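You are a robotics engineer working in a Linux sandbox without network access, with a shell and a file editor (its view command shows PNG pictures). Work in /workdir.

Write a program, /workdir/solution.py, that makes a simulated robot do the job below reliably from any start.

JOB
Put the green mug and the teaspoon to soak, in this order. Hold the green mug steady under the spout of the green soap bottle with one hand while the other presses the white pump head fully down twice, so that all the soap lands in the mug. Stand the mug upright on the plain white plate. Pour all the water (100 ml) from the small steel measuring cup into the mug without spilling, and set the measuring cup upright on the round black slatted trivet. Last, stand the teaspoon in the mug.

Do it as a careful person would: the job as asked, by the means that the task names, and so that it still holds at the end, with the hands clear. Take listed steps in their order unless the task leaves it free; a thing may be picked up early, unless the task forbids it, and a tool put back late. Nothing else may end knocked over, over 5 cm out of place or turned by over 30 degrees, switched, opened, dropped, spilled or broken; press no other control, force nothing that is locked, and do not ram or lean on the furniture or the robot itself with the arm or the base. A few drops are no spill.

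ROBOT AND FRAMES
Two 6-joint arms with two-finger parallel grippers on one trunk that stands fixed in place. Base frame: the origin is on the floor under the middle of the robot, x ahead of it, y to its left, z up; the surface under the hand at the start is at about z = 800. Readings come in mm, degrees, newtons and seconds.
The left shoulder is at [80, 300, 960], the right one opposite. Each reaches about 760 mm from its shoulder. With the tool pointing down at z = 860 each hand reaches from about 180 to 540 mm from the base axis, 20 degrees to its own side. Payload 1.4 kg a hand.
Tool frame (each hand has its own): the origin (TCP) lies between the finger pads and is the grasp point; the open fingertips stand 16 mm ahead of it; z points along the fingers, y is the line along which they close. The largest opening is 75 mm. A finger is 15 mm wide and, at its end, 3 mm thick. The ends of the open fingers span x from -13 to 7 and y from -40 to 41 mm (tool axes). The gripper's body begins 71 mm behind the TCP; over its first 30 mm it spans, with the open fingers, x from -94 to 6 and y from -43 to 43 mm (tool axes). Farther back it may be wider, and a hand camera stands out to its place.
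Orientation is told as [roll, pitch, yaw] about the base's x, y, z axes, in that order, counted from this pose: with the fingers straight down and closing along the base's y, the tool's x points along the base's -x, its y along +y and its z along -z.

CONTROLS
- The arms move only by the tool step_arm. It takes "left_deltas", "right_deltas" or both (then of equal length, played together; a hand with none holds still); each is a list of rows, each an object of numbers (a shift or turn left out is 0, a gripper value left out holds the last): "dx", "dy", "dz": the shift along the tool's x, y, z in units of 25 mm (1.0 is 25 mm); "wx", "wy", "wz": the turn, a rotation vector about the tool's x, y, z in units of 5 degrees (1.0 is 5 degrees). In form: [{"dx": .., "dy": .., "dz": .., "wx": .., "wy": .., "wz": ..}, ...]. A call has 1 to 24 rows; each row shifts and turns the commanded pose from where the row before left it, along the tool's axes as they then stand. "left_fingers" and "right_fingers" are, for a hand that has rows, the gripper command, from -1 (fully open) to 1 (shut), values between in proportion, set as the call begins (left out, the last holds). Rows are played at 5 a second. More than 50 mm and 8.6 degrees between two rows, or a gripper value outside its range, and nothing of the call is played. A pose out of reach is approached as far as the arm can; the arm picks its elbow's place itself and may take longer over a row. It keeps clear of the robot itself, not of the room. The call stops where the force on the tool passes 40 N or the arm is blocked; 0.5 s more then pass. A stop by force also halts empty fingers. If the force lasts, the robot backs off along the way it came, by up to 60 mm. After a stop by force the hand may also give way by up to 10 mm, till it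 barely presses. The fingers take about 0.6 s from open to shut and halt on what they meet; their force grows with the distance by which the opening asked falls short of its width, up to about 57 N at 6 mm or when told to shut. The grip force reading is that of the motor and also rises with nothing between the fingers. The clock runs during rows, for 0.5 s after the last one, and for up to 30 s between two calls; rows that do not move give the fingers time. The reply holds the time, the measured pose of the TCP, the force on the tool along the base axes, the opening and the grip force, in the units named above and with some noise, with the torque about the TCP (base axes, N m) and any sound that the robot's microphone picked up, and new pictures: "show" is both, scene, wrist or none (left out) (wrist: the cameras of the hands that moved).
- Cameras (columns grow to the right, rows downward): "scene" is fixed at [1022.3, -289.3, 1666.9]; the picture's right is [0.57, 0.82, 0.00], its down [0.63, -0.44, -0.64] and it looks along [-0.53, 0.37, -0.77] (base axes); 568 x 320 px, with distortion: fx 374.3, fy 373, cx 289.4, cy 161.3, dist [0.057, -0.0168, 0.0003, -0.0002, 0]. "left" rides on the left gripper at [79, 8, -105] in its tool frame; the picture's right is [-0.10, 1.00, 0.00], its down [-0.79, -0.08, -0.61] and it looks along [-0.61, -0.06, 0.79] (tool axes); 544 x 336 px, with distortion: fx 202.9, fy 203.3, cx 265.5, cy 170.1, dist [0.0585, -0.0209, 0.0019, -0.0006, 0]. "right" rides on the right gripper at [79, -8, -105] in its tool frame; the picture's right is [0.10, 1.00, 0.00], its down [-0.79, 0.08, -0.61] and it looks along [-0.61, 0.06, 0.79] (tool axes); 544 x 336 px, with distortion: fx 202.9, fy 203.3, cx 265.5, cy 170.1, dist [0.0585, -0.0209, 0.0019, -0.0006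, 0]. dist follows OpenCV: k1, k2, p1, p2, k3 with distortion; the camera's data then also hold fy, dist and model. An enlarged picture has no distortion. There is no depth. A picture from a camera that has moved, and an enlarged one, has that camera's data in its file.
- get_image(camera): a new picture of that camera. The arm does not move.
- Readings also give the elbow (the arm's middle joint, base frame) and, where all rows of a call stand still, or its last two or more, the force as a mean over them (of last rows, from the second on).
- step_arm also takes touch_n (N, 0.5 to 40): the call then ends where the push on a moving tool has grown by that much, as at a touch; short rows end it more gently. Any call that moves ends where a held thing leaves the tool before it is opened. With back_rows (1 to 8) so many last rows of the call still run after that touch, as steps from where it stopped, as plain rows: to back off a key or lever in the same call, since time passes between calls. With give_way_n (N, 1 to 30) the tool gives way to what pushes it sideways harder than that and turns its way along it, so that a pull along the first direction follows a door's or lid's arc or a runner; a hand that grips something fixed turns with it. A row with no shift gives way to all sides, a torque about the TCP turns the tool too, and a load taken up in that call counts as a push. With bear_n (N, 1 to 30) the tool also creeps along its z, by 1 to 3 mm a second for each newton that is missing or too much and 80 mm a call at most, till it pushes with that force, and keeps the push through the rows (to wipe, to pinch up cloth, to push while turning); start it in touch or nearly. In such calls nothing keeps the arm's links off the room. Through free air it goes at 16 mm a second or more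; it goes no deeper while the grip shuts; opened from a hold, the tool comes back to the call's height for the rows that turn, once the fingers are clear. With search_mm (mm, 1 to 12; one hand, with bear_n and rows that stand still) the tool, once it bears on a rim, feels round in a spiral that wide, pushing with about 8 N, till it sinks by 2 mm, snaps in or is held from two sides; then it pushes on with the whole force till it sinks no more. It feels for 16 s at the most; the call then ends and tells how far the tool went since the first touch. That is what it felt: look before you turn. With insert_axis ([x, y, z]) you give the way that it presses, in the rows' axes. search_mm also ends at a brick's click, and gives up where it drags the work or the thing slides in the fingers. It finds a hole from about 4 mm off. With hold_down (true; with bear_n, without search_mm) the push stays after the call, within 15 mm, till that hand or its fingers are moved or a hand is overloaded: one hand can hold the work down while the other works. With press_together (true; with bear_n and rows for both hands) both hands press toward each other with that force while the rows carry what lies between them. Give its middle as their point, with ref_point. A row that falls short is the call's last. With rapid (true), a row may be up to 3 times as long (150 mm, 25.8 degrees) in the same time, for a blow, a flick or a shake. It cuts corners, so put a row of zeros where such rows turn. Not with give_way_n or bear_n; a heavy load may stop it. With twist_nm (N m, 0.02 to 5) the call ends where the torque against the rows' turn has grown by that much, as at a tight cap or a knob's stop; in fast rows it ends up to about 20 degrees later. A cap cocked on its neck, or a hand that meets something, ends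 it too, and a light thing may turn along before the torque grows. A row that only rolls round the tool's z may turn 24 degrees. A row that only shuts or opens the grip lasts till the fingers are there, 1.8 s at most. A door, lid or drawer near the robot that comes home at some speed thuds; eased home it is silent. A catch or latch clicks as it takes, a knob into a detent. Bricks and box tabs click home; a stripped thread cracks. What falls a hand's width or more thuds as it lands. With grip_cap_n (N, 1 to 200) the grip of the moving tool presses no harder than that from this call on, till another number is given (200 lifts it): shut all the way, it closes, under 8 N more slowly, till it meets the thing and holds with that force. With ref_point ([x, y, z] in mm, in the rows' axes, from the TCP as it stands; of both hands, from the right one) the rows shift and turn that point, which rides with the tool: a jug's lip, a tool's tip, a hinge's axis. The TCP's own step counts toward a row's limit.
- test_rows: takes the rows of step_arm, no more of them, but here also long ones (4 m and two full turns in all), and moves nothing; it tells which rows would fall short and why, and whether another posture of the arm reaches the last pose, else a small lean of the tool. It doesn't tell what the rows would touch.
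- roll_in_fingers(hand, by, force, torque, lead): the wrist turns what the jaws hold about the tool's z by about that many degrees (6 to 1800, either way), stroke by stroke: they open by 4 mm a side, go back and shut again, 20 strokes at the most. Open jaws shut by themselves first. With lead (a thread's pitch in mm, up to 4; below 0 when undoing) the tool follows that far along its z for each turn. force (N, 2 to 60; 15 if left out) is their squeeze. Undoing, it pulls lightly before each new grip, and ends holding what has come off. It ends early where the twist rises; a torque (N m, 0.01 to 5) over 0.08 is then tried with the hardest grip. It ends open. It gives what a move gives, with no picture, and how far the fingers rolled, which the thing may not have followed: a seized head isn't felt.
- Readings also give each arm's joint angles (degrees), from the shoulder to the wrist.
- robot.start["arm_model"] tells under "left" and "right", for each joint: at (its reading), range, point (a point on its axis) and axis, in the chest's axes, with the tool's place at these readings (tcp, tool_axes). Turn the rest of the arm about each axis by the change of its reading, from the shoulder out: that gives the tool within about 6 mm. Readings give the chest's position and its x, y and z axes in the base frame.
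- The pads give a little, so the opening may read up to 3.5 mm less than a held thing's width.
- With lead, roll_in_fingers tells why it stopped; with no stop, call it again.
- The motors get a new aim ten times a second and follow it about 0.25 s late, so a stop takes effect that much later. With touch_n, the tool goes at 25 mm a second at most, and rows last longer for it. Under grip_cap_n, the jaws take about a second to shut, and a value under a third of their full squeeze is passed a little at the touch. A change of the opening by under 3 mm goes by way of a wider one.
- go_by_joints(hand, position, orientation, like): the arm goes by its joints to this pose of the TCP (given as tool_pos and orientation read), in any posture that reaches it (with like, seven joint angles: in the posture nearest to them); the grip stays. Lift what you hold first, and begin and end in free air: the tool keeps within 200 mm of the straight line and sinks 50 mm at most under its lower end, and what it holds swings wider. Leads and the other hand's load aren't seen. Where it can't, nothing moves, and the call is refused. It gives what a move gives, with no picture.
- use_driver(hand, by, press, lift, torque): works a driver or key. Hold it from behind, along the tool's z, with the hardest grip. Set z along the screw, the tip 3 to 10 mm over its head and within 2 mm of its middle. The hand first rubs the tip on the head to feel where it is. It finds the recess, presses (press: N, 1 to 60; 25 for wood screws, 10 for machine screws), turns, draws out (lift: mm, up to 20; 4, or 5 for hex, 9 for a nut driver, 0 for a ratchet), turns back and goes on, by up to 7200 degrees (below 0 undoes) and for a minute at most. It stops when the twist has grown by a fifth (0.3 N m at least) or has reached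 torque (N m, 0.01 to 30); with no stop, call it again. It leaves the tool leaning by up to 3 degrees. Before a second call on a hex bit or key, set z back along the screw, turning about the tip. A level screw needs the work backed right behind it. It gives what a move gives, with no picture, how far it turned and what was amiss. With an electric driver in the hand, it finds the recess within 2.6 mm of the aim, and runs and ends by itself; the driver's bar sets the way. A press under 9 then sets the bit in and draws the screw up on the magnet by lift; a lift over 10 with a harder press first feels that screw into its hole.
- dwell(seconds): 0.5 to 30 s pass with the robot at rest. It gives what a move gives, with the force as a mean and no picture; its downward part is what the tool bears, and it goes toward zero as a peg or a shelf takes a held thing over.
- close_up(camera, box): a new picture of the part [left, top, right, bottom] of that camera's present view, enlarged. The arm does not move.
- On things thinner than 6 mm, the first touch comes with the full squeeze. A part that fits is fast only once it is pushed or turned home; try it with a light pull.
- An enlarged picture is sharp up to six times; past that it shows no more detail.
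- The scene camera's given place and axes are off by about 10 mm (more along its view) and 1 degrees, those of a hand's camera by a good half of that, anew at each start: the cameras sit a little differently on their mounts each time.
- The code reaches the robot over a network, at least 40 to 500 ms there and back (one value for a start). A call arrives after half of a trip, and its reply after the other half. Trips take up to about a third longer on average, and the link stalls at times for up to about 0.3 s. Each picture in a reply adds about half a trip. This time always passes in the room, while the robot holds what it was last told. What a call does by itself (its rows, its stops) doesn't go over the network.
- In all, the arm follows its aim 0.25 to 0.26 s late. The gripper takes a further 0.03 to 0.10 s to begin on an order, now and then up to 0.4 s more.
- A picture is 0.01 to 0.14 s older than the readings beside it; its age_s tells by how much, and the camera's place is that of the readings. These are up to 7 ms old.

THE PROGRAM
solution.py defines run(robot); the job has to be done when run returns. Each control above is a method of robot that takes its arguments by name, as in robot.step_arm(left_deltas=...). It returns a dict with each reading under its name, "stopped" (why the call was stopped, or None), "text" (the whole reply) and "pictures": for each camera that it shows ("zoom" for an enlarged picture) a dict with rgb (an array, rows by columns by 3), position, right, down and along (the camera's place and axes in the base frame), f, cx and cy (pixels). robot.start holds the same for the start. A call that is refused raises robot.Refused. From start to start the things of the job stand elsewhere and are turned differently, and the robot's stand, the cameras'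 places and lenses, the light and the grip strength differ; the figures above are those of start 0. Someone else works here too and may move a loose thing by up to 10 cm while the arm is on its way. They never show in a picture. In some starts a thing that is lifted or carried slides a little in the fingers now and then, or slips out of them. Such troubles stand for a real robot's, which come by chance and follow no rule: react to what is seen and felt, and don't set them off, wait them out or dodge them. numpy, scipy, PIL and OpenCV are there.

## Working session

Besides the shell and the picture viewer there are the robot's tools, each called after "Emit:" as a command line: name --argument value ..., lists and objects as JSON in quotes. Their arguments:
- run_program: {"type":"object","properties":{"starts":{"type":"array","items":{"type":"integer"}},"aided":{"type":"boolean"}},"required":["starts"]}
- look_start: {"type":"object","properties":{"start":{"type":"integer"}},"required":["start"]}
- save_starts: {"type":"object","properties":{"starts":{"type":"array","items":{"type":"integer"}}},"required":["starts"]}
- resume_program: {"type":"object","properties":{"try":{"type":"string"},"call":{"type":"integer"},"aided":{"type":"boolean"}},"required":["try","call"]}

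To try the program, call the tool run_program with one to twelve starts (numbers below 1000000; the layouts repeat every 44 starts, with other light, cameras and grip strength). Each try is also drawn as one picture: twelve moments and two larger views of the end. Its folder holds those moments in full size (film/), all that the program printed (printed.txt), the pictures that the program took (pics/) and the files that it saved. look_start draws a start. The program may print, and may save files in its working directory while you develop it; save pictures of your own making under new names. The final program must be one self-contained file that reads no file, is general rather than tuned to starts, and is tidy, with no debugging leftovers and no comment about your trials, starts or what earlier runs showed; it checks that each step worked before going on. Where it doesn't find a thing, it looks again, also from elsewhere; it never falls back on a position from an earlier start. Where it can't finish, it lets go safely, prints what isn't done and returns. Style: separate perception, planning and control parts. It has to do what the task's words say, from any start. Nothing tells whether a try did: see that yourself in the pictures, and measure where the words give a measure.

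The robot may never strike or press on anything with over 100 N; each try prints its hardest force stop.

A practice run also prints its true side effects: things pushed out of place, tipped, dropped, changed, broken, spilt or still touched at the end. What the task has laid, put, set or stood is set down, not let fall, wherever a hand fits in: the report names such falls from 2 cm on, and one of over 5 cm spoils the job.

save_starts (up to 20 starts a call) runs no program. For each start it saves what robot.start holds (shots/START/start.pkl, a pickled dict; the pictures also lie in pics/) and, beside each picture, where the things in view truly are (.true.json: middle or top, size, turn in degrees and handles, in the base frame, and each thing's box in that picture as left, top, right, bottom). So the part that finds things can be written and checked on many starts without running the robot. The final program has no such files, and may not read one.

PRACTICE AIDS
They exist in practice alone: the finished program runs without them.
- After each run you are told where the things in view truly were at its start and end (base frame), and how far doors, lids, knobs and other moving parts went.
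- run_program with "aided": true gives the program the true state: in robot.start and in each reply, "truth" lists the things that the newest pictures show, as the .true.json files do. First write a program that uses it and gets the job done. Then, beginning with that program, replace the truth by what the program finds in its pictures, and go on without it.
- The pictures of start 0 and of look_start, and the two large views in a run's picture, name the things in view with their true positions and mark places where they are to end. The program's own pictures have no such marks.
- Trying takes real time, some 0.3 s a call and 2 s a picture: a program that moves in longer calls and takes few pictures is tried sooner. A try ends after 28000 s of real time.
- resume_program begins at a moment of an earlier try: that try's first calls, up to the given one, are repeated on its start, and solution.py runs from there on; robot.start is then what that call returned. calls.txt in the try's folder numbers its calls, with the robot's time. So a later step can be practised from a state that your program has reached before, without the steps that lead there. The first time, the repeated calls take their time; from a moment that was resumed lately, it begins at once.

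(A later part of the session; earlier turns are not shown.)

```bash
cd /workdir && sed -n 95,240p runs/055_start369/log.txt | cut -c1-220
```

```text
 144.7 BROUGHT mug SoapStation () 6 3.5
 145.9    view 23 left bottle:0.61/0.6/1 plate:?0.57/0.3/4 mug:0.82/0.5/0 roll:0.51/0.6/0 
 145.9    view 24 scene bottle:0.71/1.0/0 trivet:0.95/0.6/0 plate:0.87/0.9/0 mug:0.88/0.7/1 cup:0.85/1.0/0 spoon:?0.91/0.4/0,?0.91/0.4/0 
 145.9   check left {'mug': True, 'bottle': True} | mug err[5 0 2] y1 tilt 1/3 | bottle err[5 1 0] y0 tilt 0/0
 149.2       step l 6 [508.   36.5 923.4] w 8.4 F [-6.3  0.  -4.2] 
 150.8       step l 4 [507.   37.3 922.5] w 8.4 F [-5.   0.4 -2.8] 
 152.1       step l 2 [505.9  36.1 920.2] w 8.4 F [ 0.7  0.7 -1.6] 
 152.1     settled left miss 1.5 W 2.4
 153.2    view 25 left bottle:0.60/0.6/2 plate:?0.52/0.3/7 mug:0.82/0.5/0 roll:0.50/0.6/0 
 153.2    view 26 scene bottle:0.73/1.0/0 trivet:0.96/0.7/0 plate:0.87/0.9/0 mug:0.88/0.6/0 cup:0.88/1.0/0 spoon:?0.92/0.4/0,?0.92/0.4/0 
 153.2   check left {'mug': True, 'bottle': True} | mug err[5 0 2] y1 tilt 0/1 | bottle err[5 0 0] y0 tilt 0/0
 157.1       step r 6 [ 229.4 -428.8 1128.9] w 0.0 F [0.6 0.2 0.5] 
 157.1     route right 1 m26 gaps [60.  24.2] to [23.2 49.6 56.9  4.6 34.  10.3]
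 162.8       step r 23 [ 632.8   38.6 1004.6] w 0.0 F [-4.2 -2.4 -0.4] 
 164.0    view 27 right  
 164.0    view 28 scene bottle:0.65/0.9/0 trivet:0.96/0.7/0 plate:0.80/0.9/0 mug:0.81/0.6/0 cup:0.87/1.0/0 spoon:?0.92/0.4/0,?0.92/0.4/0 
 164.0   check right {'mug': True, 'bottle': True} | mug err[ 5 -1  2] y1 tilt 0/1 | bottle err[4 0 0] y0 tilt 0/0
 166.6       step r 5 [631.6  38.4 994.9] w 0.0 F [-3.6 -1.9  0. ] 
 166.6     settled right miss 0.7 W -0.2
 167.8    view 29 right bottle:?0.67/0.4/3,?0.66/0.4/2 spoon:?0.33/0.7/6 
 167.8    view 30 scene bottle:0.65/0.9/0 trivet:0.96/0.7/0 plate:0.81/0.9/0 mug:0.82/0.6/0 cup:0.87/1.0/0 spoon:?0.92/0.4/0,?0.92/0.4/0 
 167.8   check right {'mug': True, 'bottle': True} | mug err[ 5 -1  3] y1 tilt 0/1 | bottle err[4 0 0] y0 tilt 0/0
 170.7       step r 5 [630.5  38.2 986. ] w 0.0 F [1.3 0.8 2.2] 
 171.9       step r 2 [630.8  38.4 982.9] w 0.0 F [-5.6 -3.  -0.2] 
 171.9     settled right miss 1.9 W -0.2
 173.0    view 31 left bottle:0.64/0.6/1 plate:?0.65/0.3/8 mug:0.76/0.5/0 roll:0.54/0.6/0 
 173.0    view 32 scene bottle:0.67/0.8/0 trivet:0.96/0.7/0 plate:0.80/0.9/0 mug:0.84/0.5/0 cup:0.88/1.0/0 spoon:?0.92/0.4/0,?0.92/0.4/0 
 173.0   check left {'mug': True, 'bottle': True} | mug err[ 5 -1  2] y1 tilt 0/1 | bottle err[5 0 0] y0 tilt 0/0
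 176.5       step r 8 [634.5  40.6 981.9] w 0.0 F [-1.1  0.1  2.2] 
 178.5       step r 6 [633.8  40.7 979.4] w 0.0 F [-4.4 -2.2  2.5] 
 178.5   on_pump True [1.9 2.4 4.3] tilt 74
 182.1       step r 24 [636.4  42.9 983.2] w 0.0 F [-6.5 -2.8  0.9] stopped in row 14 (right hand): the arm was blocked (hand on something outside); the commanded pose is now the measured one
 182.1 TROUBLE the right arm was stopped: stopped in row 14 (right hand): the arm was blocked (hand on something outside); the commanded pose is now the measured one
 182.1 RECOVER 32
 184.2       step r 6 [635.8  42.4 979.3] w 19.9 F [-2.7 -1.8  1.7] 
 186.3       step r 6 [630.9  39.3 982.9] w 19.9 F [-9.4 -4.2 -0.8] 
 186.3     route right 1 m26 gaps [34.7 60. ] to [-39.  -33.7 100.5  68.2   2.9   2.9]
 192.3       step r 23 [ 230.6 -415.7 1151.8] w 19.9 F [1.6 0.3 2.8] 
 192.3     route left 2 m26 gaps [ 6.9 22.6] to [-18.4  36.4  80.1  39.9 -53.5 -68.1]
 194.7       step l 7 [474.3  28.7 913.6] w 8.4 F [ 3.  -0.8 -2.4] 
 196.5       step l 5 [483.7  46.6 909.8] w 8.4 F [-6.7  1.2 -3.8] 
 196.5 BROUGHT mug SoapStation () 5 3.5
 197.6    view 33 left bottle:0.62/0.6/0 mug:0.82/0.5/0 
 197.6    view 34 scene bottle:0.68/1.0/0 trivet:0.95/0.6/0 plate:0.86/0.9/0 mug:0.89/0.7/0 cup:0.83/1.0/0 spoon:?0.87/0.3/0,?0.91/0.3/0 
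 197.6   check left {'mug': True, 'bottle': True} | mug err[5 0 2] y3 tilt 3/3 | bottle err[4 0 0] y0 tilt 0/0
 201.1       step l 7 [497.3  47.7 903.5] w 8.4 F [-6.1 -0.5 -2.3] 
 202.9       step l 5 [506.2  44.  912.6] w 8.4 F [-3.3  1.  -4. ] 
 204.1       step l 2 [506.9  42.2 913.6] w 8.4 F [ 8.1 -1.6 -3. ] 
 205.5       step l 2 [505.   42.  913.2] w 8.4 F [ 4.4 -0.4 -5. ] 
 205.5     settled left miss 3.3 W 5.5
 206.6    view 35 left bottle:0.55/0.7/2 mug:0.81/0.5/0 
 206.6    view 36 scene bottle:0.73/1.0/0 trivet:0.96/0.6/0 plate:0.86/0.9/0 mug:0.86/0.6/0 cup:0.84/1.0/0 spoon:?0.90/0.4/0,?0.89/0.4/0 
 206.6   check left {'mug': True, 'bottle': True} | mug err[5 0 3] y2 tilt 1/1 | bottle err[4 0 0] y0 tilt 0/0
 210.4       step r 6 [ 229.5 -416.7 1150.9] w 0.0 F [2.  1.5 1.5] 
 210.4     route right 1 m26 gaps [60.  24.2] to [23.1 49.5 57.1  4.5 34.1 10.4]
 215.8       step r 23 [625.7  25.6 957.9] w 0.0 F [-9.7 -5.5 -0.2] 
 217.0    view 37 right bottle:0.62/0.5/5 trivet:?0.64/0.3/1 mug:0.78/0.3/0 
 217.0    view 38 scene bottle:0.55/1.0/2 trivet:0.95/0.7/0 plate:0.76/0.9/0 mug:?0.82/0.3/0,?0.84/0.3/0 cup:0.85/1.0/0 spoon:?0.88/0.4/0,?0.88/0.4/0 
 217.0   check right {'mug': True, 'bottle': True} | mug err[5 1 1] y2 tilt 1/1 | bottle err[ 3  0 -1] y0 tilt 0/1
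 219.9       step r 5 [623.2  33.1 955.2] w 0.0 F [9.5 2.  1.9] 
 222.0 MOVED soap bottle [-1.  5.  3.] 0.0
 222.0       step r 6 [620.8  44.5 962.8] w 0.0 F [15.3  4.6 -0.9] 
 223.8 MOVED soap bottle [-5.  0.  0.] -7.0
 223.8       step r 5 [620.6  44.3 964.6] w 0.0 F [ 6.5  3.  -5. ] 
 225.6 MOVED soap bottle [ 2. -1. 27.] -1.0
 225.6       step r 5 [624.3  44.6 990.5] w 0.0 F [-6.7 -2.4 -6.8] 
 225.6     settled right miss 11.3 W 10.4
 225.6 TROUBLE something holds the right hand up
 225.6 RECOVER 38
 227.7 MOVED soap bottle [ -5. -31. -31.] -5.0
 227.7       step r 6 [ 631.1   51.  1046.6] w 19.9 F [-0.2  0.3 -2.1] 
 227.7     route right 1 m26 gaps [20.1 60. ] to [-39.  -33.7 100.5  68.2   2.9   2.9]
 234.0       step r 23 [ 250.6 -420.1 1203.3] w 19.9 F [1.8 1.6 2.7] 
 234.0     route left 1 m26 gaps [ 6.3 22.5] to [-18.3  36.5  79.6  40.6 -54.2 -68.2]
 236.0       step l 5 [490.6  41.9 923.3] w 8.4 F [ 7.4 -1.3 -2.4] 
 236.0 BROUGHT mug SoapStation () 5 3.6
 237.2    view 39 left bottle:?0.07/0.6/0,?0.37/0.6/10 mug:0.76/0.5/0 
 237.2    view 40 scene bottle:F-0.44/1.0/0,0.67/1.0/20 trivet:0.95/0.6/0 plate:0.87/0.9/0 mug:0.89/0.7/0 cup:0.84/1.0/0 spoon:?0.90/0.3/0,?0.90/0.3/0 
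 237.2 TROUBLE the bottle has been moved
 237.2 RECOVER 40
 237.2 look_at [625.   30.1 799.8]
 237.2     route right 2 m26 gaps [60.  34.6] to [24.1 45.4 74.2  8.5 -4.6 -4.3]
 241.7       step r 12 [ 540.  -312.1 1199.2] w 19.9 F [-4.   0.5 -2.9] 
 245.3       step r 14 [639.8 -41.5 961.9] w 19.9 F [ 1.4 -0.5  1.7] 
 246.5    view 41 right bottle:0.63/0.6/0 jug:?0.84/0.4/2 spoon:?0.76/0.3/0 
 246.5     route right 2 m26 gaps [33.1 60. ] to [-39.  -33.7 100.5  68.2   2.9   2.9]
 251.7       step r 14 [ 519.7 -320.9 1186.2] w 19.9 F [-0.7  0.8 -3.3] 
 254.7       step r 11 [ 251.6 -419.8 1203.7] w 19.9 F [1.1 1.6 2.1] 
 254.7     route left 1 m26 gaps [15.9 22.5] to [-18.8  35.3  81.3  40.5 -53.5 -68.9]
 256.4       step l 4 [483.7  40.3 922.5] w 8.4 F [ 6.2 -1.  -2.7] 
 256.4 BROUGHT mug SoapStation () 6 3.3
 257.5    view 42 left bottle:0.57/0.7/1 mug:0.80/0.5/0 
 257.5    view 43 scene bottle:0.68/1.0/0 trivet:0.95/0.6/0 plate:0.89/1.0/0 mug:0.88/0.6/0 cup:0.85/1.0/0 
 257.5   check left {'mug': True, 'bottle': True} | mug err[5 1 3] y2 tilt 1/0 | bottle err[4 2 0] y0 tilt 0/0
 261.1       step l 6 [496.2  36.7 921.8] w 8.4 F [-5.5  0.3 -4.2] 
 262.3       step l 2 [498.6  36.4 920.8] w 8.4 F [-5.3  0.8 -3. ] 
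 263.8       step l 2 [498.7  36.6 919.3] w 8.4 F [ 3.8 -0.2 -1.4] 
 265.0       step l 2 [495.8  37.3 914.7] w 8.4 F [ 6.2 -0.7 -1.2] 
 265.0     settled left miss 3.3 W 4.6
 266.1    view 44 left bottle:0.61/0.6/1 mug:0.80/0.5/0 
 266.1    view 45 scene bottle:0.69/1.0/0 trivet:0.95/0.6/0 plate:0.89/1.0/0 mug:0.86/0.6/0 cup:0.88/1.0/0 
 266.1   check left {'mug': True, 'bottle': True} | mug err[4 1 2] y2 tilt 1/1 | bottle err[4 2 0] y0 tilt 0/0
 270.1       step r 6 [ 250.6 -420.2 1202.5] w 0.0 F [-0.4 -0.9  0.6] 
 270.1     route right 1 m26 gaps [60.  24.3] to [22.8 48.9 50.1 21.3 32.5 15.5]
 275.3       step r 22 [ 628.    32.8 1072.1] w 0.0 F [-4.  -1.5 -1. ] 
 276.5    view 46 right jug:0.46/0.6/1 
 276.5    view 47 scene bottle:0.70/1.0/0 trivet:0.95/0.6/0 plate:0.79/1.0/0 mug:0.88/0.6/0 cup:0.88/1.0/0 
 276.5   check right {'mug': True, 'bottle': True} | mug err[5 1 2] y2 tilt 1/1 | bottle err[4 2 0] y0 tilt 0/0
 279.4       step r 5 [ 628.    34.2 1062.8] w 0.0 F [-2.2 -2.1 -0.7] 
 281.4       step r 6 [ 615.4   25.  1012.5] w 0.0 F [3.6 1.2 2. ] 
 283.0       step r 4 [ 616.7   22.1 1004.6] w 0.0 F [-9.3 -2.4 -2.6] 
 284.6       step r 4 [ 617.7   21.6 1003. ] w 0.0 F [-5.3 -0.5 -1. ] 
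 284.6     settled right miss 1.1 W 4.4
 285.8    view 48 right bottle:?0.67/0.4/2,?0.69/0.3/1 cup:0.81/0.5/2 spoon:0.57/0.9/1 
 285.8    view 49 scene bottle:0.68/0.9/0 trivet:0.95/0.6/0 plate:0.82/1.0/0 mug:0.88/0.6/0 cup:0.88/1.0/0 
 285.8   check right {'mug': True, 'bottle': True} | mug err[4 1 3] y2 tilt 1/1 | bottle err[ 4  2 -1] y0 tilt 0/0
 288.8       step r 5 [617.9  20.2 989.3] w 0.0 F [3.9 1.3 2.4] 
 290.4       step r 4 [619.7  20.  988.5] w 0.0 F [-4.2 -1.3 -1.7] 
 291.7       step r 2 [618.7  23.7 995.7] w 0.0 F [-10.8  -4.5  -2.3] 
 293.5       step r 4 [619.4  21.6 992.9] w 0.0 F [9.4 4.  2.3] 
 293.5     settled right miss 0.7 W 5.1
 294.6    view 50 left bottle:0.67/0.6/0 mug:0.78/0.5/0 
 294.6    view 51 scene bottle:0.75/0.8/0 trivet:0.95/0.6/0 plate:0.81/1.0/0 mug:0.86/0.6/0 cup:0.88/1.0/0 
 294.6   check left {'mug': True, 'bottle': True} | mug err[5 1 2] y2 tilt 1/1 | bottle err[ 4  2 -1] y0 tilt 0/0
 298.1       step r 8 [622.5  20.7 984.9] w 0.0 F [6.  3.2 1.8] 
 299.4       step r 2 [622.6  20.8 983.9] w 0.0 F [-0.7  0.2  0.1] 
 299.4   on_pump True [ 3.5 -0.3  1.7] tilt 65
 305.1       step r 24 [619.3  19.8 985.3] w 0.0 F [4.8 2.1 1.2] 
 305.1   on_pump True [ 0.1 -1.2  3.2] tilt 65
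 306.9       step r 5 [623.2  21.7 998.6] w 0.0 F [-5.  -2.1 -1.5] 
 309.0       step r 6 [ 626.6   22.4 1027.4] w 0.0 F [-10.   -4.2  -2.9] 
 312.6     route right 1 m26 gaps [24.5 60. ] to [-39.  -33.7 100.5  68.2   2.9   2.9]
 317.9       step r 22 [ 245.3 -421.2 1175.8] w 0.0 F [ 0.9 -0.5  0.8] 
 320.0       step l 6 [481.3  40.8 916.1] w 8.4 F [ 6.5 -1.2 -3.3] 
 320.0     route left 2 m26 gaps [22.5 36.3] to [-40.3  49.1  57.3  18.1 -33.1 -25.7]
 322.7       step l 9 [376.5 -24.  946.8] w 8.4 F [ 8.1 -2.6 -2. ] 
 325.4       step l 9 [442.5 -88.7 951.9] w 8.4 F [-9.9  6.6 -4.2] 
 326.5    view 52 left mug:0.81/0.5/0 
 326.5    view 53 scene bottle:0.68/1.0/0 plate:0.80/0.9/0 mug:0.80/0.9/0 roll:?0.61/0.4/0,?0.61/0.4/0 
 326.5   check left {'plate': True} | plate err[4 2 0] y0 tilt 0/0
 330.2       step l 9 [ 496.2 -167.6  960.6] w 8.4 F [-4.7  4.3 -4. ] 
 330.2 BROUGHT mug Station ('plate',) 17 0.0
 331.4    view 54 left mug:0.79/0.5/0 roll:0.45/0.8/3 
 331.4    view 55 scene bottle:0.66/1.0/0 plate:0.63/0.8/0 mug:0.87/0.9/0 roll:0.69/0.4/0 
 331.4   check left {'mug': True, 'plate': True} | mug err[5 1 2] y1 tilt 2/2 | plate err[4 2 0] y0 tilt 0/0
 334.3       step l 5 [ 496.3 -167.5  940.9] w 8.4 F [-1.   1.1 -0.6] 
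```

```bash
cd /workdir && cat src/e_job.py
```

```text
from d_control import *  # dev-only

# ======================================================================================
# THE JOB
# ======================================================================================

NEEDED = ("bottle", "trivet", "mug", "plate", "cup", "spoon")
EMPTY_WEIGHT, WATER_WEIGHT = {"mug": 3.15, "cup": 0.8, "spoon": 0.2}, 1.0
SETTLING = {"mug": (2.5, 2.5, 1.5, 0.5, 0.5, 3.0), "cup": (2.5, 2.5, 1.5, 0.5, 0.5, 3.0), "spoon": (5.0, 9.0, 0.3, 0.5, 0.5, 7.0)}
CENTRE_OF_MASS = {"mug": (4.0, 0.0, 45.0), "cup": (12.0, 0.0, 25.0), "spoon": (30.0, 0.0, 8.0)}


class Scout:
    """Moves the hands' cameras about to find the things and to keep track of them."""

    def __init__(self, robot, arms):
        self.robot, self.belief = robot, Belief(robot.start)
        self.sight = Sight(robot, self.belief)
        self.planner = Planner(self.belief, self.sight.table)
        self.mover = Mover(arms, self.planner)
        self.sure, self.last_place = set(), {}
        self.first_views = [View(side, [robot.start["pictures"][side]]) for side in SIDES]
        for view in self.first_views:
            self.sight.see_fingers(view)

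    def leave_start(self):
        """Get both hands clear of the tall things that may stand right beside them."""
        for view in [self.sight.overview()] + self.first_views:
            self.sight.track_all(view)
            self.sight.find_missing(view, ("bottle", "mug", "roll", "trivet"))
        for side in SIDES:
            self.mover.arms[side].fingers(NARROW)
            self.mover.rise(side, CLEAR_HEIGHT)
        self.mover.floor = TABLE_Z + 235.0
        for side in SIDES:
            self.mover.park(side)

    def observe(self, view, names=Sight.ORDER, steady=()):
        """Take in a view. What a hand's camera has seen is sure; what is gone from its place is not."""
        verdicts = self.sight.track_all(view, names, steady)
        for name, verdict in verdicts.items():
            if verdict is False or name in self.sight.turn_votes:
                self.sure.discard(name)
            elif verdict and view.camera != "scene":
                self.sure.add(name)
        return verdicts

    def survey(self):
        """Find the things and map the table, from the scene camera and from above with each hand."""
        sight, mover = self.sight, self.mover
        overview = sight.overview()
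        sight.find_missing(overview, Sight.ORDER[:-1])
        sight.map_table(overview)
        sight.find_missing(overview, ("spoon",))
        mover.floor = TABLE_Z + 235.0
        for side in SIDES:
            for joints in SURVEY[side]:
                if mover.go(side, joints):
                    view = sight.hand_view(side)
                    self.observe(view)
                    sight.find_missing(view, NEEDED + ("roll",))
            mover.park(side)
        mover.floor = TABLE_Z
        for name in NEEDED:
            with suppress(GiveUp):
                self.locate(name)
        self.map_table()

    def map_table(self):
        """Map the table anew, with the empty hands out of the way."""
        for side in SIDES:
            self.mover.park(side)
        overview = self.sight.overview()
        self.observe(overview)
        self.sight.map_table(overview)

    def look_at(self, point, earlier):
        """A view of a point from a free hand, from a new direction if possible."""
        options = [(cost, side, joints) for side in SIDES if self.mover.held(side) is None
                   for cost, joints in viewpoints(self.planner.space(side, other_arm=False), self.belief, point, earlier)]
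        for _, side, joints in sorted(options, key=lambda option: option[0]):
            if self.mover.held(other_side(side)) is None:
                self.mover.park(other_side(side))
            if self.mover.go(side, joints):
                earlier.append((point, self.belief.camera(side)[:3, 3]))
                return self.sight.hand_view(side)
        return None

    def place_to_search(self, name, searched):
        """By turns, a place where something like the thing has shown, and a fresh one, from where it last was outward."""
        glimpses, spots = self.sight.glimpses[name], self.sight.likely_spots(name)
        guess = self.last_place.get(name, np.array([520.0, 0.0, TABLE_Z]))
        if glimpses and len(searched) % 2 == 0:
            return max(glimpses, key=lambda seen: seen[0] - 0.08 * sum(length(seen[1] - place) < 40.0 for place in searched))[1]
        fresh = np.min([np.full(len(spots), 170.0)] + [length(spots - place[:2]) for place in searched], axis=0)
        return np.r_[spots[np.argmax(10.0 * fresh - length(spots - guess[:2]))], TABLE_Z] if len(spots) else guess

    def lose(self, name, decoy=False):
        """Forget where a thing was; with decoy, something else was taken for it."""
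        self.last_place[name] = self.belief.pose(name)[:3, 3]
        if decoy:
            self.sight.decoys[name].append(self.last_place[name])
        else:
            self.sight.glimpses[name].clear()
        self.belief.forget(name)
        self.sight.turn_votes.pop(name, None)
        self.sure.discard(name)

    def locate(self, name):
        """Make sure of where a thing stands and how it is turned, looking from elsewhere if need be."""
        belief, earlier, searched, doubts = self.belief, [], [], 0
        for _ in range(24):
            if name in self.sure or name in belief.holder:
                return
            if len(searched) == 8:
                self.sight.decoys[name].clear()
            if name not in belief.anchor and len(searched) % 4 == 0:
                for side in SIDES:
                    if self.mover.held(side) is None:
                        self.mover.park(side)
                self.sight.find_missing(self.sight.overview(), (name,))
            if name not in belief.anchor:
                searched.append(self.place_to_search(name, searched))
            view = self.look_at(belief.pose(name)[:3, 3] if name in belief.anchor else searched[-1], earlier)
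            if view is not None:
                self.sight.find_missing(view, (name,))
                verdict = self.observe(view).get(name, True)
                doubts = 0 if verdict else doubts + 1
                if verdict is False or doubts > 2:
                    self.lose(name, decoy=True)
                    doubts = 0
        raise GiveUp(f"the {name} was not found")

    def spoon_stands(self):
        """Look for the spoon in the mug, from afar and then from near by."""
        mouth, earlier, sureness = carry(self.belief.pose("mug"), MUG_HEIGHT * UP), [], 0.0
        for attempt in range(4):
            view = self.look_at(mouth, earlier) if attempt else self.sight.scene_view(mouth, 130.0)
            if view is not None and self.observe(view).get("mug"):
                sureness += self.sight.spoon_stands(view)
            if sureness >= 1.0:
                return True
        return False

    def see_hold(self, side, name, poses, doubt, favours=0.0):
        """Find out with both cameras which of these poses in the tool's frame a held thing has."""
        views = [self.sight.hand_view(side), self.sight.scene_view(self.belief.pose(name)[:3, 3], 150.0)]
        self.sight.choose_hold(views, name, poses, doubt, favours)

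    def check(self, side, names):
        """Look at things with a hand's camera and with the scene camera; complain if one is not where it was.

        Returns for each whether it was seen: None if neither camera can tell, False if the hand's camera denies it.
        """
        belief = self.belief
        before = {name: belief.pose(name) for name in names if name not in belief.holder}
        near = self.observe(self.sight.hand_view(side))
        middle = np.mean([belief.pose(name)[:3, 3] for name in names], 0) + 40.0 * UP
        afar = self.observe(self.sight.scene_view(middle, 170.0), steady=[name for name in near if near[name] and name not in belief.holder])
        for name, pose in before.items():
            if not near[name] and (afar[name] is False or near[name] is False and not afar[name]):
                self.lose(name)
                raise Trouble(f"the {name} is gone from its place")
            change = untwist(inverse(pose) @ belief.pose(name))
            if length(change[:2]) > 15.0 or name in self.sight.turn_votes or abs(change[5]) > 12.0 and len(MARKS[name][1]):
                self.sure.discard(name)
                raise Trouble(f"the {name} has been moved")
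        return {name: afar[name] if near[name] is None else near[name] for name in names}


@dataclass
class Step:
    """One step of the job: what it is, the thing in hand, what else it needs, its station and its action."""
    text: str
    thing: str
    needs: str
    station: callable
    action: callable


class Job:
    PATIENCE = 8

    def __init__(self, scout):
        self.scout, self.belief, self.sight = scout, scout.belief, scout.sight
        self.planner, self.mover, self.arms = scout.planner, scout.mover, scout.mover.arms
        self.side, self.grasp, self.taken_at, self.finished, self.doubts = None, None, None, [], []
        self.strokes, self.weight = 0, dict(EMPTY_WEIGHT, cup=EMPTY_WEIGHT["cup"] + WATER_WEIGHT)
        self.steps = [
            Step("soap in the mug", "mug", "bottle", lambda: SoapStation(self.planner), self.pump_soap),
            Step("mug on the plate", "mug", "plate", lambda: seat_station(self.belief, "mug", "plate"), self.set_down),
            Step("water in the mug", "cup", "mug", lambda: PourStation(self.belief), self.pour),
            Step("measuring cup on the trivet", "cup", "trivet", lambda: seat_station(self.belief, "cup", "trivet"), self.set_down),
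            Step("teaspoon in the mug", "spoon", "mug", lambda: SpoonStation(self.belief), self.stand_spoon),
        ]

    # ---- The order of things ----

    def run(self):
        troubles = 0
        while self.steps:
            try:
                if troubles:
                    self.recover()
                self.do_step()
                self.review()
                troubles = 0
            except Trouble as trouble:
                print(f"{self.steps[0].text}: {trouble}")
                self.planner.letdowns[self.side, self.grasp] += 0.5
                troubles += 1
                if troubles > self.PATIENCE:
                    raise GiveUp(str(trouble)) from trouble

    def do_step(self):
        """Do the next step, taking its thing up, or laying it down to take it in a better way, as needed."""
        step, name = self.steps[0], self.steps[0].thing
        ahead = [later for later in self.steps if later.thing == name]
        for side in SIDES:
            if self.mover.held(side) not in (None, name):
                self.put_away(side)
        for _ in range(8):
            for needed in [name] + [later.needs for later in ahead]:
                self.locate(needed)
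            stations = [later.station() for later in ahead]
            if name not in self.belief.holder:
                self.take(name, stations)
                continue
            side = self.belief.holder[name]
            station, costs = self.planner.next_station(name, stations, side, self.present_grasp(name))
            way = self.bring(side, station, costs, (step.needs,) if station is stations[0] else ())
            if way is None:
                self.put_away(side)
                self.planner.letdowns[side, self.grasp] += 3.0
                raise Trouble(f"the {name} cannot be brought to its place")
            if station is stations[0]:
                step.action(side, step.station, way)
                self.finished.append(self.steps.pop(0))
                return
            self.set_down(side, lambda: station, way)
        raise Trouble(f"no hold on the {name} serves")

    def locate(self, name):
        """Make sure of a thing. If it is not found, free the hands, which may hide it, and search again."""
        try:
            self.scout.locate(name)
        except GiveUp:
            if not self.belief.holder:
                raise
            self.put_away(self.side)
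            self.sight.decoys[name].clear()
            self.scout.locate(name)

    def seated(self, name, support):
        offset = (self.belief.pose(name) - self.belief.pose(support))[:2, 3]
        return length(offset) < SOLIDS[support].drums[0][0] - 45.0

    def review(self):
        """Take a step up again if its thing no longer stands on its support."""
        if not self.steps:
            self.scout.observe(self.sight.overview())
        for step in [step for step in self.finished if step.needs in PROFILES]:
            if {step.thing, step.needs} <= self.belief.anchor.keys() and not self.seated(step.thing, step.needs):
                self.finished.remove(step)
                self.steps.insert(0, step)
                raise Trouble(f"the {step.thing} has left the {step.needs}")

    def recover(self):
        """Find out what the hands still hold and get the empty ones clear."""
        for side, arm in self.arms.items():
            name = self.mover.held(side)
            if name is not None and not self.has_grip(side):
                self.scout.lose(name)
                arm.load = 0.0
                if self.weight[name] > EMPTY_WEIGHT[name]:
                    self.doubts.append(f"the {name} fell with the water in it, so some may have been spilt")
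            if self.mover.held(side) is None:
                if arm.opening < NARROW - 2.0:
                    arm.fingers(NARROW)
                self.mover.rise(side, min(self.belief.tool(side)[2, 3] + HOVER, 1020.0))
        self.review()

    def wind_up(self):
        """Set down whatever is still held and clear the hands."""
        for side in SIDES:
            name = self.mover.held(side)
            try:
                if name is not None and self.has_grip(side):
                    self.put_away(side)
                self.mover.park(side)
            except Trouble as trouble:
                print(f"clearing the {side} hand: {trouble}")

    # ---- Taking, bringing and setting down ----

    def hold(self, name):
        return inverse(self.belief.local(name))

    def present_grasp(self, name):
        return replace(self.grasp, hold=self.hold(name))

    def tool_for(self, station, pose):
        """The tool's pose that brings the held thing to a pose on its way at a station."""
        return pose @ station.holds(self.present_grasp(station.name))[0]

    def has_grip(self, side):
        return self.grasp.widths[0] <= self.arms[side].opening <= self.grasp.widths[1]

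    def check_grip(self, side):
        if not self.has_grip(side):
            raise Trouble(f"the {self.mover.held(side)} is no longer in the fingers")

    def reach_over(self, name, stations):
        """Bring an open hand over a thing. Returns the hand, the grasp and the tool's pose for it in the thing's frame."""
        for side, grasp, tool in self.planner.picks(name, stations)[:8]:
            relative = inverse(self.belief.pose(name)) @ tool
            self.mover.park(other_side(side))
            if abs(self.arms[side].opening - grasp.opening) > 3.0:
                self.arms[side].fingers(grasp.opening)
            if self.mover.go_to(side, raised(tool, HOVER), lambda: self.scout.check(side, (name,))):
                return side, grasp, relative
        self.scout.sure.discard(name)
        self.scout.locate(name)
        self.scout.map_table()
        raise Trouble(f"no hand gets at the {name}")

    def take(self, name, stations):
        belief, mover = self.belief, self.mover
        side, self.grasp, relative = self.reach_over(name, stations)
        self.side, arm, lowest = side, self.arms[side], 9.0 if name == "spoon" else 0.0
        seen = self.scout.check(side, (name,))[name]
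        if not seen:
            self.scout.lose(name, decoy=seen is False)
            raise Trouble(f"the {name} is not seen under the hand")
        for height in (HOVER - 8.0, lowest):
            mover.aim(side, raised(belief.pose(name) @ relative, height))
            self.scout.check(side, (name,))
        mover.aim(side, raised(belief.pose(name) @ relative, lowest))
        if name == "spoon":
            arm.load_point = FINGERTIP
            mover.glide(side, belief.pose(name) @ relative, 0.2, load=-1.8)
        arm.fingers(0.0)
        if not self.has_grip(side):
            arm.fingers(self.grasp.opening)
            mover.glide(side, raised(mover.goal(side), HOVER), load=0.0)
            self.scout.sure.discard(name)
            raise Trouble(f"the fingers missed the {name}")
        off = untwist(inverse(relative) @ inverse(belief.pose(name)) @ belief.tool(side))
        hold = self.grasp.meant @ twist(off * [1, 0, 1, 0, 1, 0] * (name != "spoon"))
        belief.hold(name, side, inverse(hold), [3.0, 2.0, 3.0, 3.0, 3.0, 4.0])
        self.lift(side, name)

    def lift(self, side, name):
        mover, start, level = self.mover, self.mover.goal(side), self.belief.pose(name)[2, 3]
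        self.taken_at = start
        if name != "spoon":
            self.arms[side].load_point = carry(self.belief.local(name), CENTRE_OF_MASS[name])
        mover.glide(side, raised(start, 4.0), 0.2, load=self.weight[name])
        mover.glide(side, raised(start, mover.headroom(side, start)), 0.3)
        self.check_grip(side)
        if name == "spoon":
            self.look_for_roll(side)
        self.scout.check(side, (name,))
        if name != "spoon" and self.present_grasp(name).has_slid():
            landing, resting = self.present_grasp(name).touchdown(SOLIDS[name].drums[0][0])
            self.release(side, stood_up(mover.goal(side) @ inverse(landing), level), landing, resting)
            raise Trouble(f"the {name} slid in the fingers")

    def bring(self, side, station, costs, watched=()):
        """Carry the held thing to the start of one of a station's ways, and tell which, if any."""
        self.mover.park(other_side(side))
        watch = (lambda: self.scout.check(side, watched)) if watched else None
        starts = self.mover.space(side).joints(self.tool_for(station, station.paths[:, 0]))
        costs = costs + np.nan_to_num(travel(starts, self.arms[side].goal)) / 2500.0
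        for way in np.argsort(costs)[:6]:
            if np.isfinite(costs[way]) and self.mover.go(side, starts[way], watch):
                self.check_grip(side)
                return way
        return None

    def confirm(self, side, station, way, names):
        """Look at the held thing, which is named first, and at others; make sure that the way still works."""
        self.scout.check(side, names)
        if not self.planner.works(station().only(way), side, self.present_grasp(names[0])):
            raise Trouble(f"the {names[0]} needs another way")

    def put_away(self, side):
        """Lay the held thing on a spare place, or else where it was taken, or else right under the hand."""
        name = self.mover.held(side)
        space = self.planner.space(side, other_arm=False)
        origin = Station(name, descents(self.taken_at[None] @ inverse(self.grasp.meant)), np.zeros(1))
        for place in (spare_station(space, name), origin):
            way = self.bring(side, place, place.rate(space, self.present_grasp(name)))
            if way is not None:
                return self.set_down(side, lambda: place, way)
        seat, (landing, resting) = origin.paths[0, -1], origin.holds(self.present_grasp(name))
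        if length((self.mover.goal(side) - self.taken_at)[:3, 3]) > HOVER + 15.0:
            seat = stood_up(self.mover.goal(side) @ inverse(landing), TABLE_Z)
            body = move_beads(seat, SOLIDS[name].filled())
            if space.gaps(body).min() < 3.0 or space.table.room(body).min() < 10.0:
                raise Trouble(f"there is no place for the {name}")
        self.release(side, seat, landing, resting)

    def set_down(self, side, station, way):
        mover, name, supports = self.mover, station().name, station().meets
        self.confirm(side, station, way, (name,) + supports)
        mover.aim(side, self.tool_for(station(), raised(station().paths[way, -1], 30.0)))
        self.scout.check(side, (name,) + supports)
        seat, (landing, resting) = station().paths[way, -1], station().holds(self.present_grasp(name))
        if name != "spoon":
            mover.aim(side, raised(seat, 8.0) @ landing, 0.3)
        self.release(side, seat, landing, resting)
        for support in supports:
            self.scout.locate(name)
            self.scout.locate(support)
            if not self.seated(name, support):
                raise Trouble(f"the {name} is not on the {support}")

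    def release(self, side, seat, landing, resting):
        """Lower the held thing onto a seat close under it, let go and lift the hand."""
        belief, mover, name = self.belief, self.mover, self.mover.held(side)
        if name == "spoon":
            mover.glide(side, raised(seat, 4.0) @ resting, 0.2)
        else:
            down = [between(mover.goal(side), seat @ landing, 4), between(seat @ landing, raised(seat, -3.0) @ resting, 4)]
            mover.sweep(side, np.concatenate(down), 0.1, load=-1.0)
        self.check_grip(side)
        righted, level = self.hold(name) @ inverse(resting), TABLE_Z if on_table(seat) else seat[2, 3]
        belief.define(name, lambda x: stood_up(belief.pose(name, x) @ righted, level), SETTLING[name])
        mover.glide(side, mover.goal(side), load=0.0)
        self.arms[side].fingers(self.grasp.opening)
        mover.glide(side, raised(mover.goal(side), HOVER + 3.0))
        self.scout.sure.discard(name)
        self.scout.observe(self.sight.hand_view(side))

    # ---- Soap ----

    def hold_under_nozzle(self, side, station, way):
        self.confirm(side, station, way, ("mug", "bottle"))
        self.mover.aim(side, soap_paths(self.belief)[0][way, -1] @ self.hold("mug"), 0.3)

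    def pump_soap(self, side, station, way):
        presser = other_side(side)
        self.hold_under_nozzle(side, station, way)
        self.scout.check(side, ("mug", "bottle"))
        presses = self.reach_pump(presser, station())
        press = next(presses)
        while self.strokes < 2:
            for height in (20.0, 9.0):
                self.scout.check(presser, ("mug", "bottle"))
                self.mover.aim(presser, raised(press_paths(self.belief)[0][press, 1], height), 0.3)
            self.catch_the_stream(side, station, way)
            path = press_paths(self.belief)[0][press]
            if self.arms[presser].can_stroke(self.mover.space(presser).joints(path[-1])):
                self.press_pump(presser, path)
            else:
                press = next(presses)
        self.sight.rest(3.0)
        self.mover.park(presser)
        before, under = soap_paths(self.belief)[0][way]
        self.mover.glide(side, before @ inverse(under) @ self.mover.goal(side), 0.3)

    def reach_pump(self, side, station):
        """Bring shut fingers over the pump head, in one way after another that leaves room for the other arm."""
        holder, presses = other_side(side), station.presses[side]
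        beside = holder_beads(self.planner.space(holder), self.arms[holder].goal, self.present_grasp("mug"))
        costs = np.array([press.cost_beside(*beside) for press in presses])
        self.arms[side].fingers(0.0, 20.0)
        for i in np.argsort(costs)[:min(np.isfinite(costs).sum(), 6)]:
            if self.mover.go_to(side, press_paths(self.belief)[0][presses[i].way, 0]):
                yield presses[i].way
        raise Trouble("the free hand does not get at the pump")

    def catch_the_stream(self, side, station, way):
        """Make sure that the nozzle is well inside the mouth of the mug."""
        for _ in range(3):
            self.scout.check(side, ("mug", "bottle"))
            self.check_grip(side)
            mouths = carry(np.array([self.belief.pose("mug"), soap_paths(self.belief)[0][way, -1]]), MUG_HEIGHT * UP)
            if length((mouths[0] - mouths[1]) * [1.0, 1.0, 0.5]) < 5.0:
                return
            self.hold_under_nozzle(side, station, way)
        raise Trouble("the mug does not stay under the nozzle")

    def on_pump(self, side, touch):
        """Whether the head bears the fingertips, whose command lies below it."""
        off = carry(self.belief.tool(side), FINGERTIP) - carry(touch, FINGERTIP)
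        return abs(off[2]) < 10.0 and length(off[:2]) < 13.0

    def press_pump(self, side, path):
        arm, (above, touch, _) = self.arms[side], path
        arm.load_point = FINGERTIP
        self.mover.glide(side, raised(touch, -1.0), 0.1)
        self.mover.glide(side, raised(touch, -2.0), 0.2, load=-17.0 / arm.softness())
        borne = self.on_pump(side, touch)
        if borne:
            self.strokes += 1
            arm.stroke(self.mover.space(side).joints(raised(self.belief.tool(side), -PUMP_STROKE)))
            if not self.on_pump(side, touch):
                self.doubts.append("the fingers left the pump head during a stroke, so it may not have gone fully down")
        self.mover.glide(side, touch, 0.3, load=0.0)
        self.mover.glide(side, above, 0.3)
        if not borne:
            raise Trouble("the fingers missed the pump head")

    # ---- Water ----

    def pour(self, side, station, way):
        belief, mover = self.belief, self.mover

        def tipping(first, last):
            return pouring(belief.pose("mug"), np.linspace(first, last, 20), *PourStation.WAYS[way]) @ self.hold("cup")

        self.confirm(side, station, way, ("cup", "mug"))
        mover.aim(side, raised(tipping(0.0, 0.0)[0], 8.0))
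        self.scout.check(side, ("cup", "mug"))
        to_the_brim = tipping(0.0, 22.0)
        mover.sweep(side, to_the_brim)
        self.arms[side].settle()
        self.scout.check(side, ("cup", "mug"))
        mover.aim(side, tipping(22.0, 22.0)[0])
        self.check_grip(side)
        over = tipping(22.0, PourStation.LAST_ANGLE)
        mover.sweep(side, over, 1.0, EMPTY_WEIGHT["cup"])
        self.sight.rest(2.0)
        self.scout.observe(self.sight.hand_view(side), ("cup",))
        emptied = lean_of(belief.pose("cup")) > 92.0
        self.sight.rest(2.0)
        if not mover.sweep_high(side, tipping(PourStation.LAST_ANGLE, 0.0), PourStation.LIFT, ("mug",)):
            mover.sweep(side, np.concatenate([to_the_brim, over])[::-1], 0.8)
        if not emptied:
            raise Trouble("the cup did not tip far enough")
        self.weight.update(cup=EMPTY_WEIGHT["cup"], mug=EMPTY_WEIGHT["mug"] + WATER_WEIGHT)

    # ---- Spoon ----

    def look_for_roll(self, side):
        self.scout.see_hold(side, "spoon", spoon_holds(self.grasp, self.arms[side].opening), [4.0, 1.5, 4.0, 6.0, 7.0, 6.0])

    def look_for_swing(self, side):
        """The spoon may have swung between the jaws on its way, which the hand's camera alone hardly shows."""
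        swings, pivot = np.arange(-48.0, 49.0, 12.0), 13.0 * UP
        poses = shift(pivot) @ turn("y", swings) @ shift(-pivot) @ self.belief.local("spoon")
        self.scout.see_hold(side, "spoon", poses, [3.0, 1.5, 3.0, 2.0, 4.0, 3.0], 0.22 * (swings == 0.0))

    def lower_spoon(self, side, station, way):
        believed_flat = abs(self.belief.local("spoon")[1, 2]) < 0.7
        if believed_flat and self.arms[side].opening <= ON_EDGE:
            self.look_for_roll(side)
        self.look_for_swing(side)
        self.confirm(side, station, way, ("spoon", "mug"))
        self.mover.aim(side, raised(station().paths[way, 0], -8.0) @ self.hold("spoon"))
        self.confirm(side, station, way, ("spoon", "mug"))
        above, mouth, inside = station().paths[way] @ self.hold("spoon")
        self.mover.aim(side, raised(above, -10.0))
        self.mover.aim(side, mouth, 0.3)
        self.mover.glide(side, inside, 0.2)

    def stand_spoon(self, side, station, way):
        mover, above = self.mover, self.mover.goal(side)
        try:
            self.lower_spoon(side, station, way)
        except Trouble:
            if self.has_grip(side):
                mover.glide(side, above)
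                raise
        self.arms[side].fingers(self.grasp.opening)
        self.scout.lose("spoon")
        mover.back_off(side)
        self.belief.last_stood["spoon"] = STANDING_SPOON, self.belief.pose("mug")
        mover.park(side)
        if not self.scout.spoon_stands():
            raise Trouble("the spoon is not seen in the mug")


def run(robot):
    arms = {side: Arm(robot, side) for side in SIDES}
    scout = Scout(robot, arms)
    job = Job(scout)
    try:
        scout.leave_start()
        scout = Scout(robot, arms)
        scout.sight.rest(0.5)
        job = Job(scout)
        scout.survey()
        job.run()
    except (Trouble, GiveUp, robot.Refused) as reason:
        print(f"Giving up: {reason}")
    job.wind_up()
    print("Not done: " + ", ".join(step.text for step in job.steps) if job.steps else "All steps done.")
    for doubt in job.doubts:
        print(f"In doubt: {doubt}")
```

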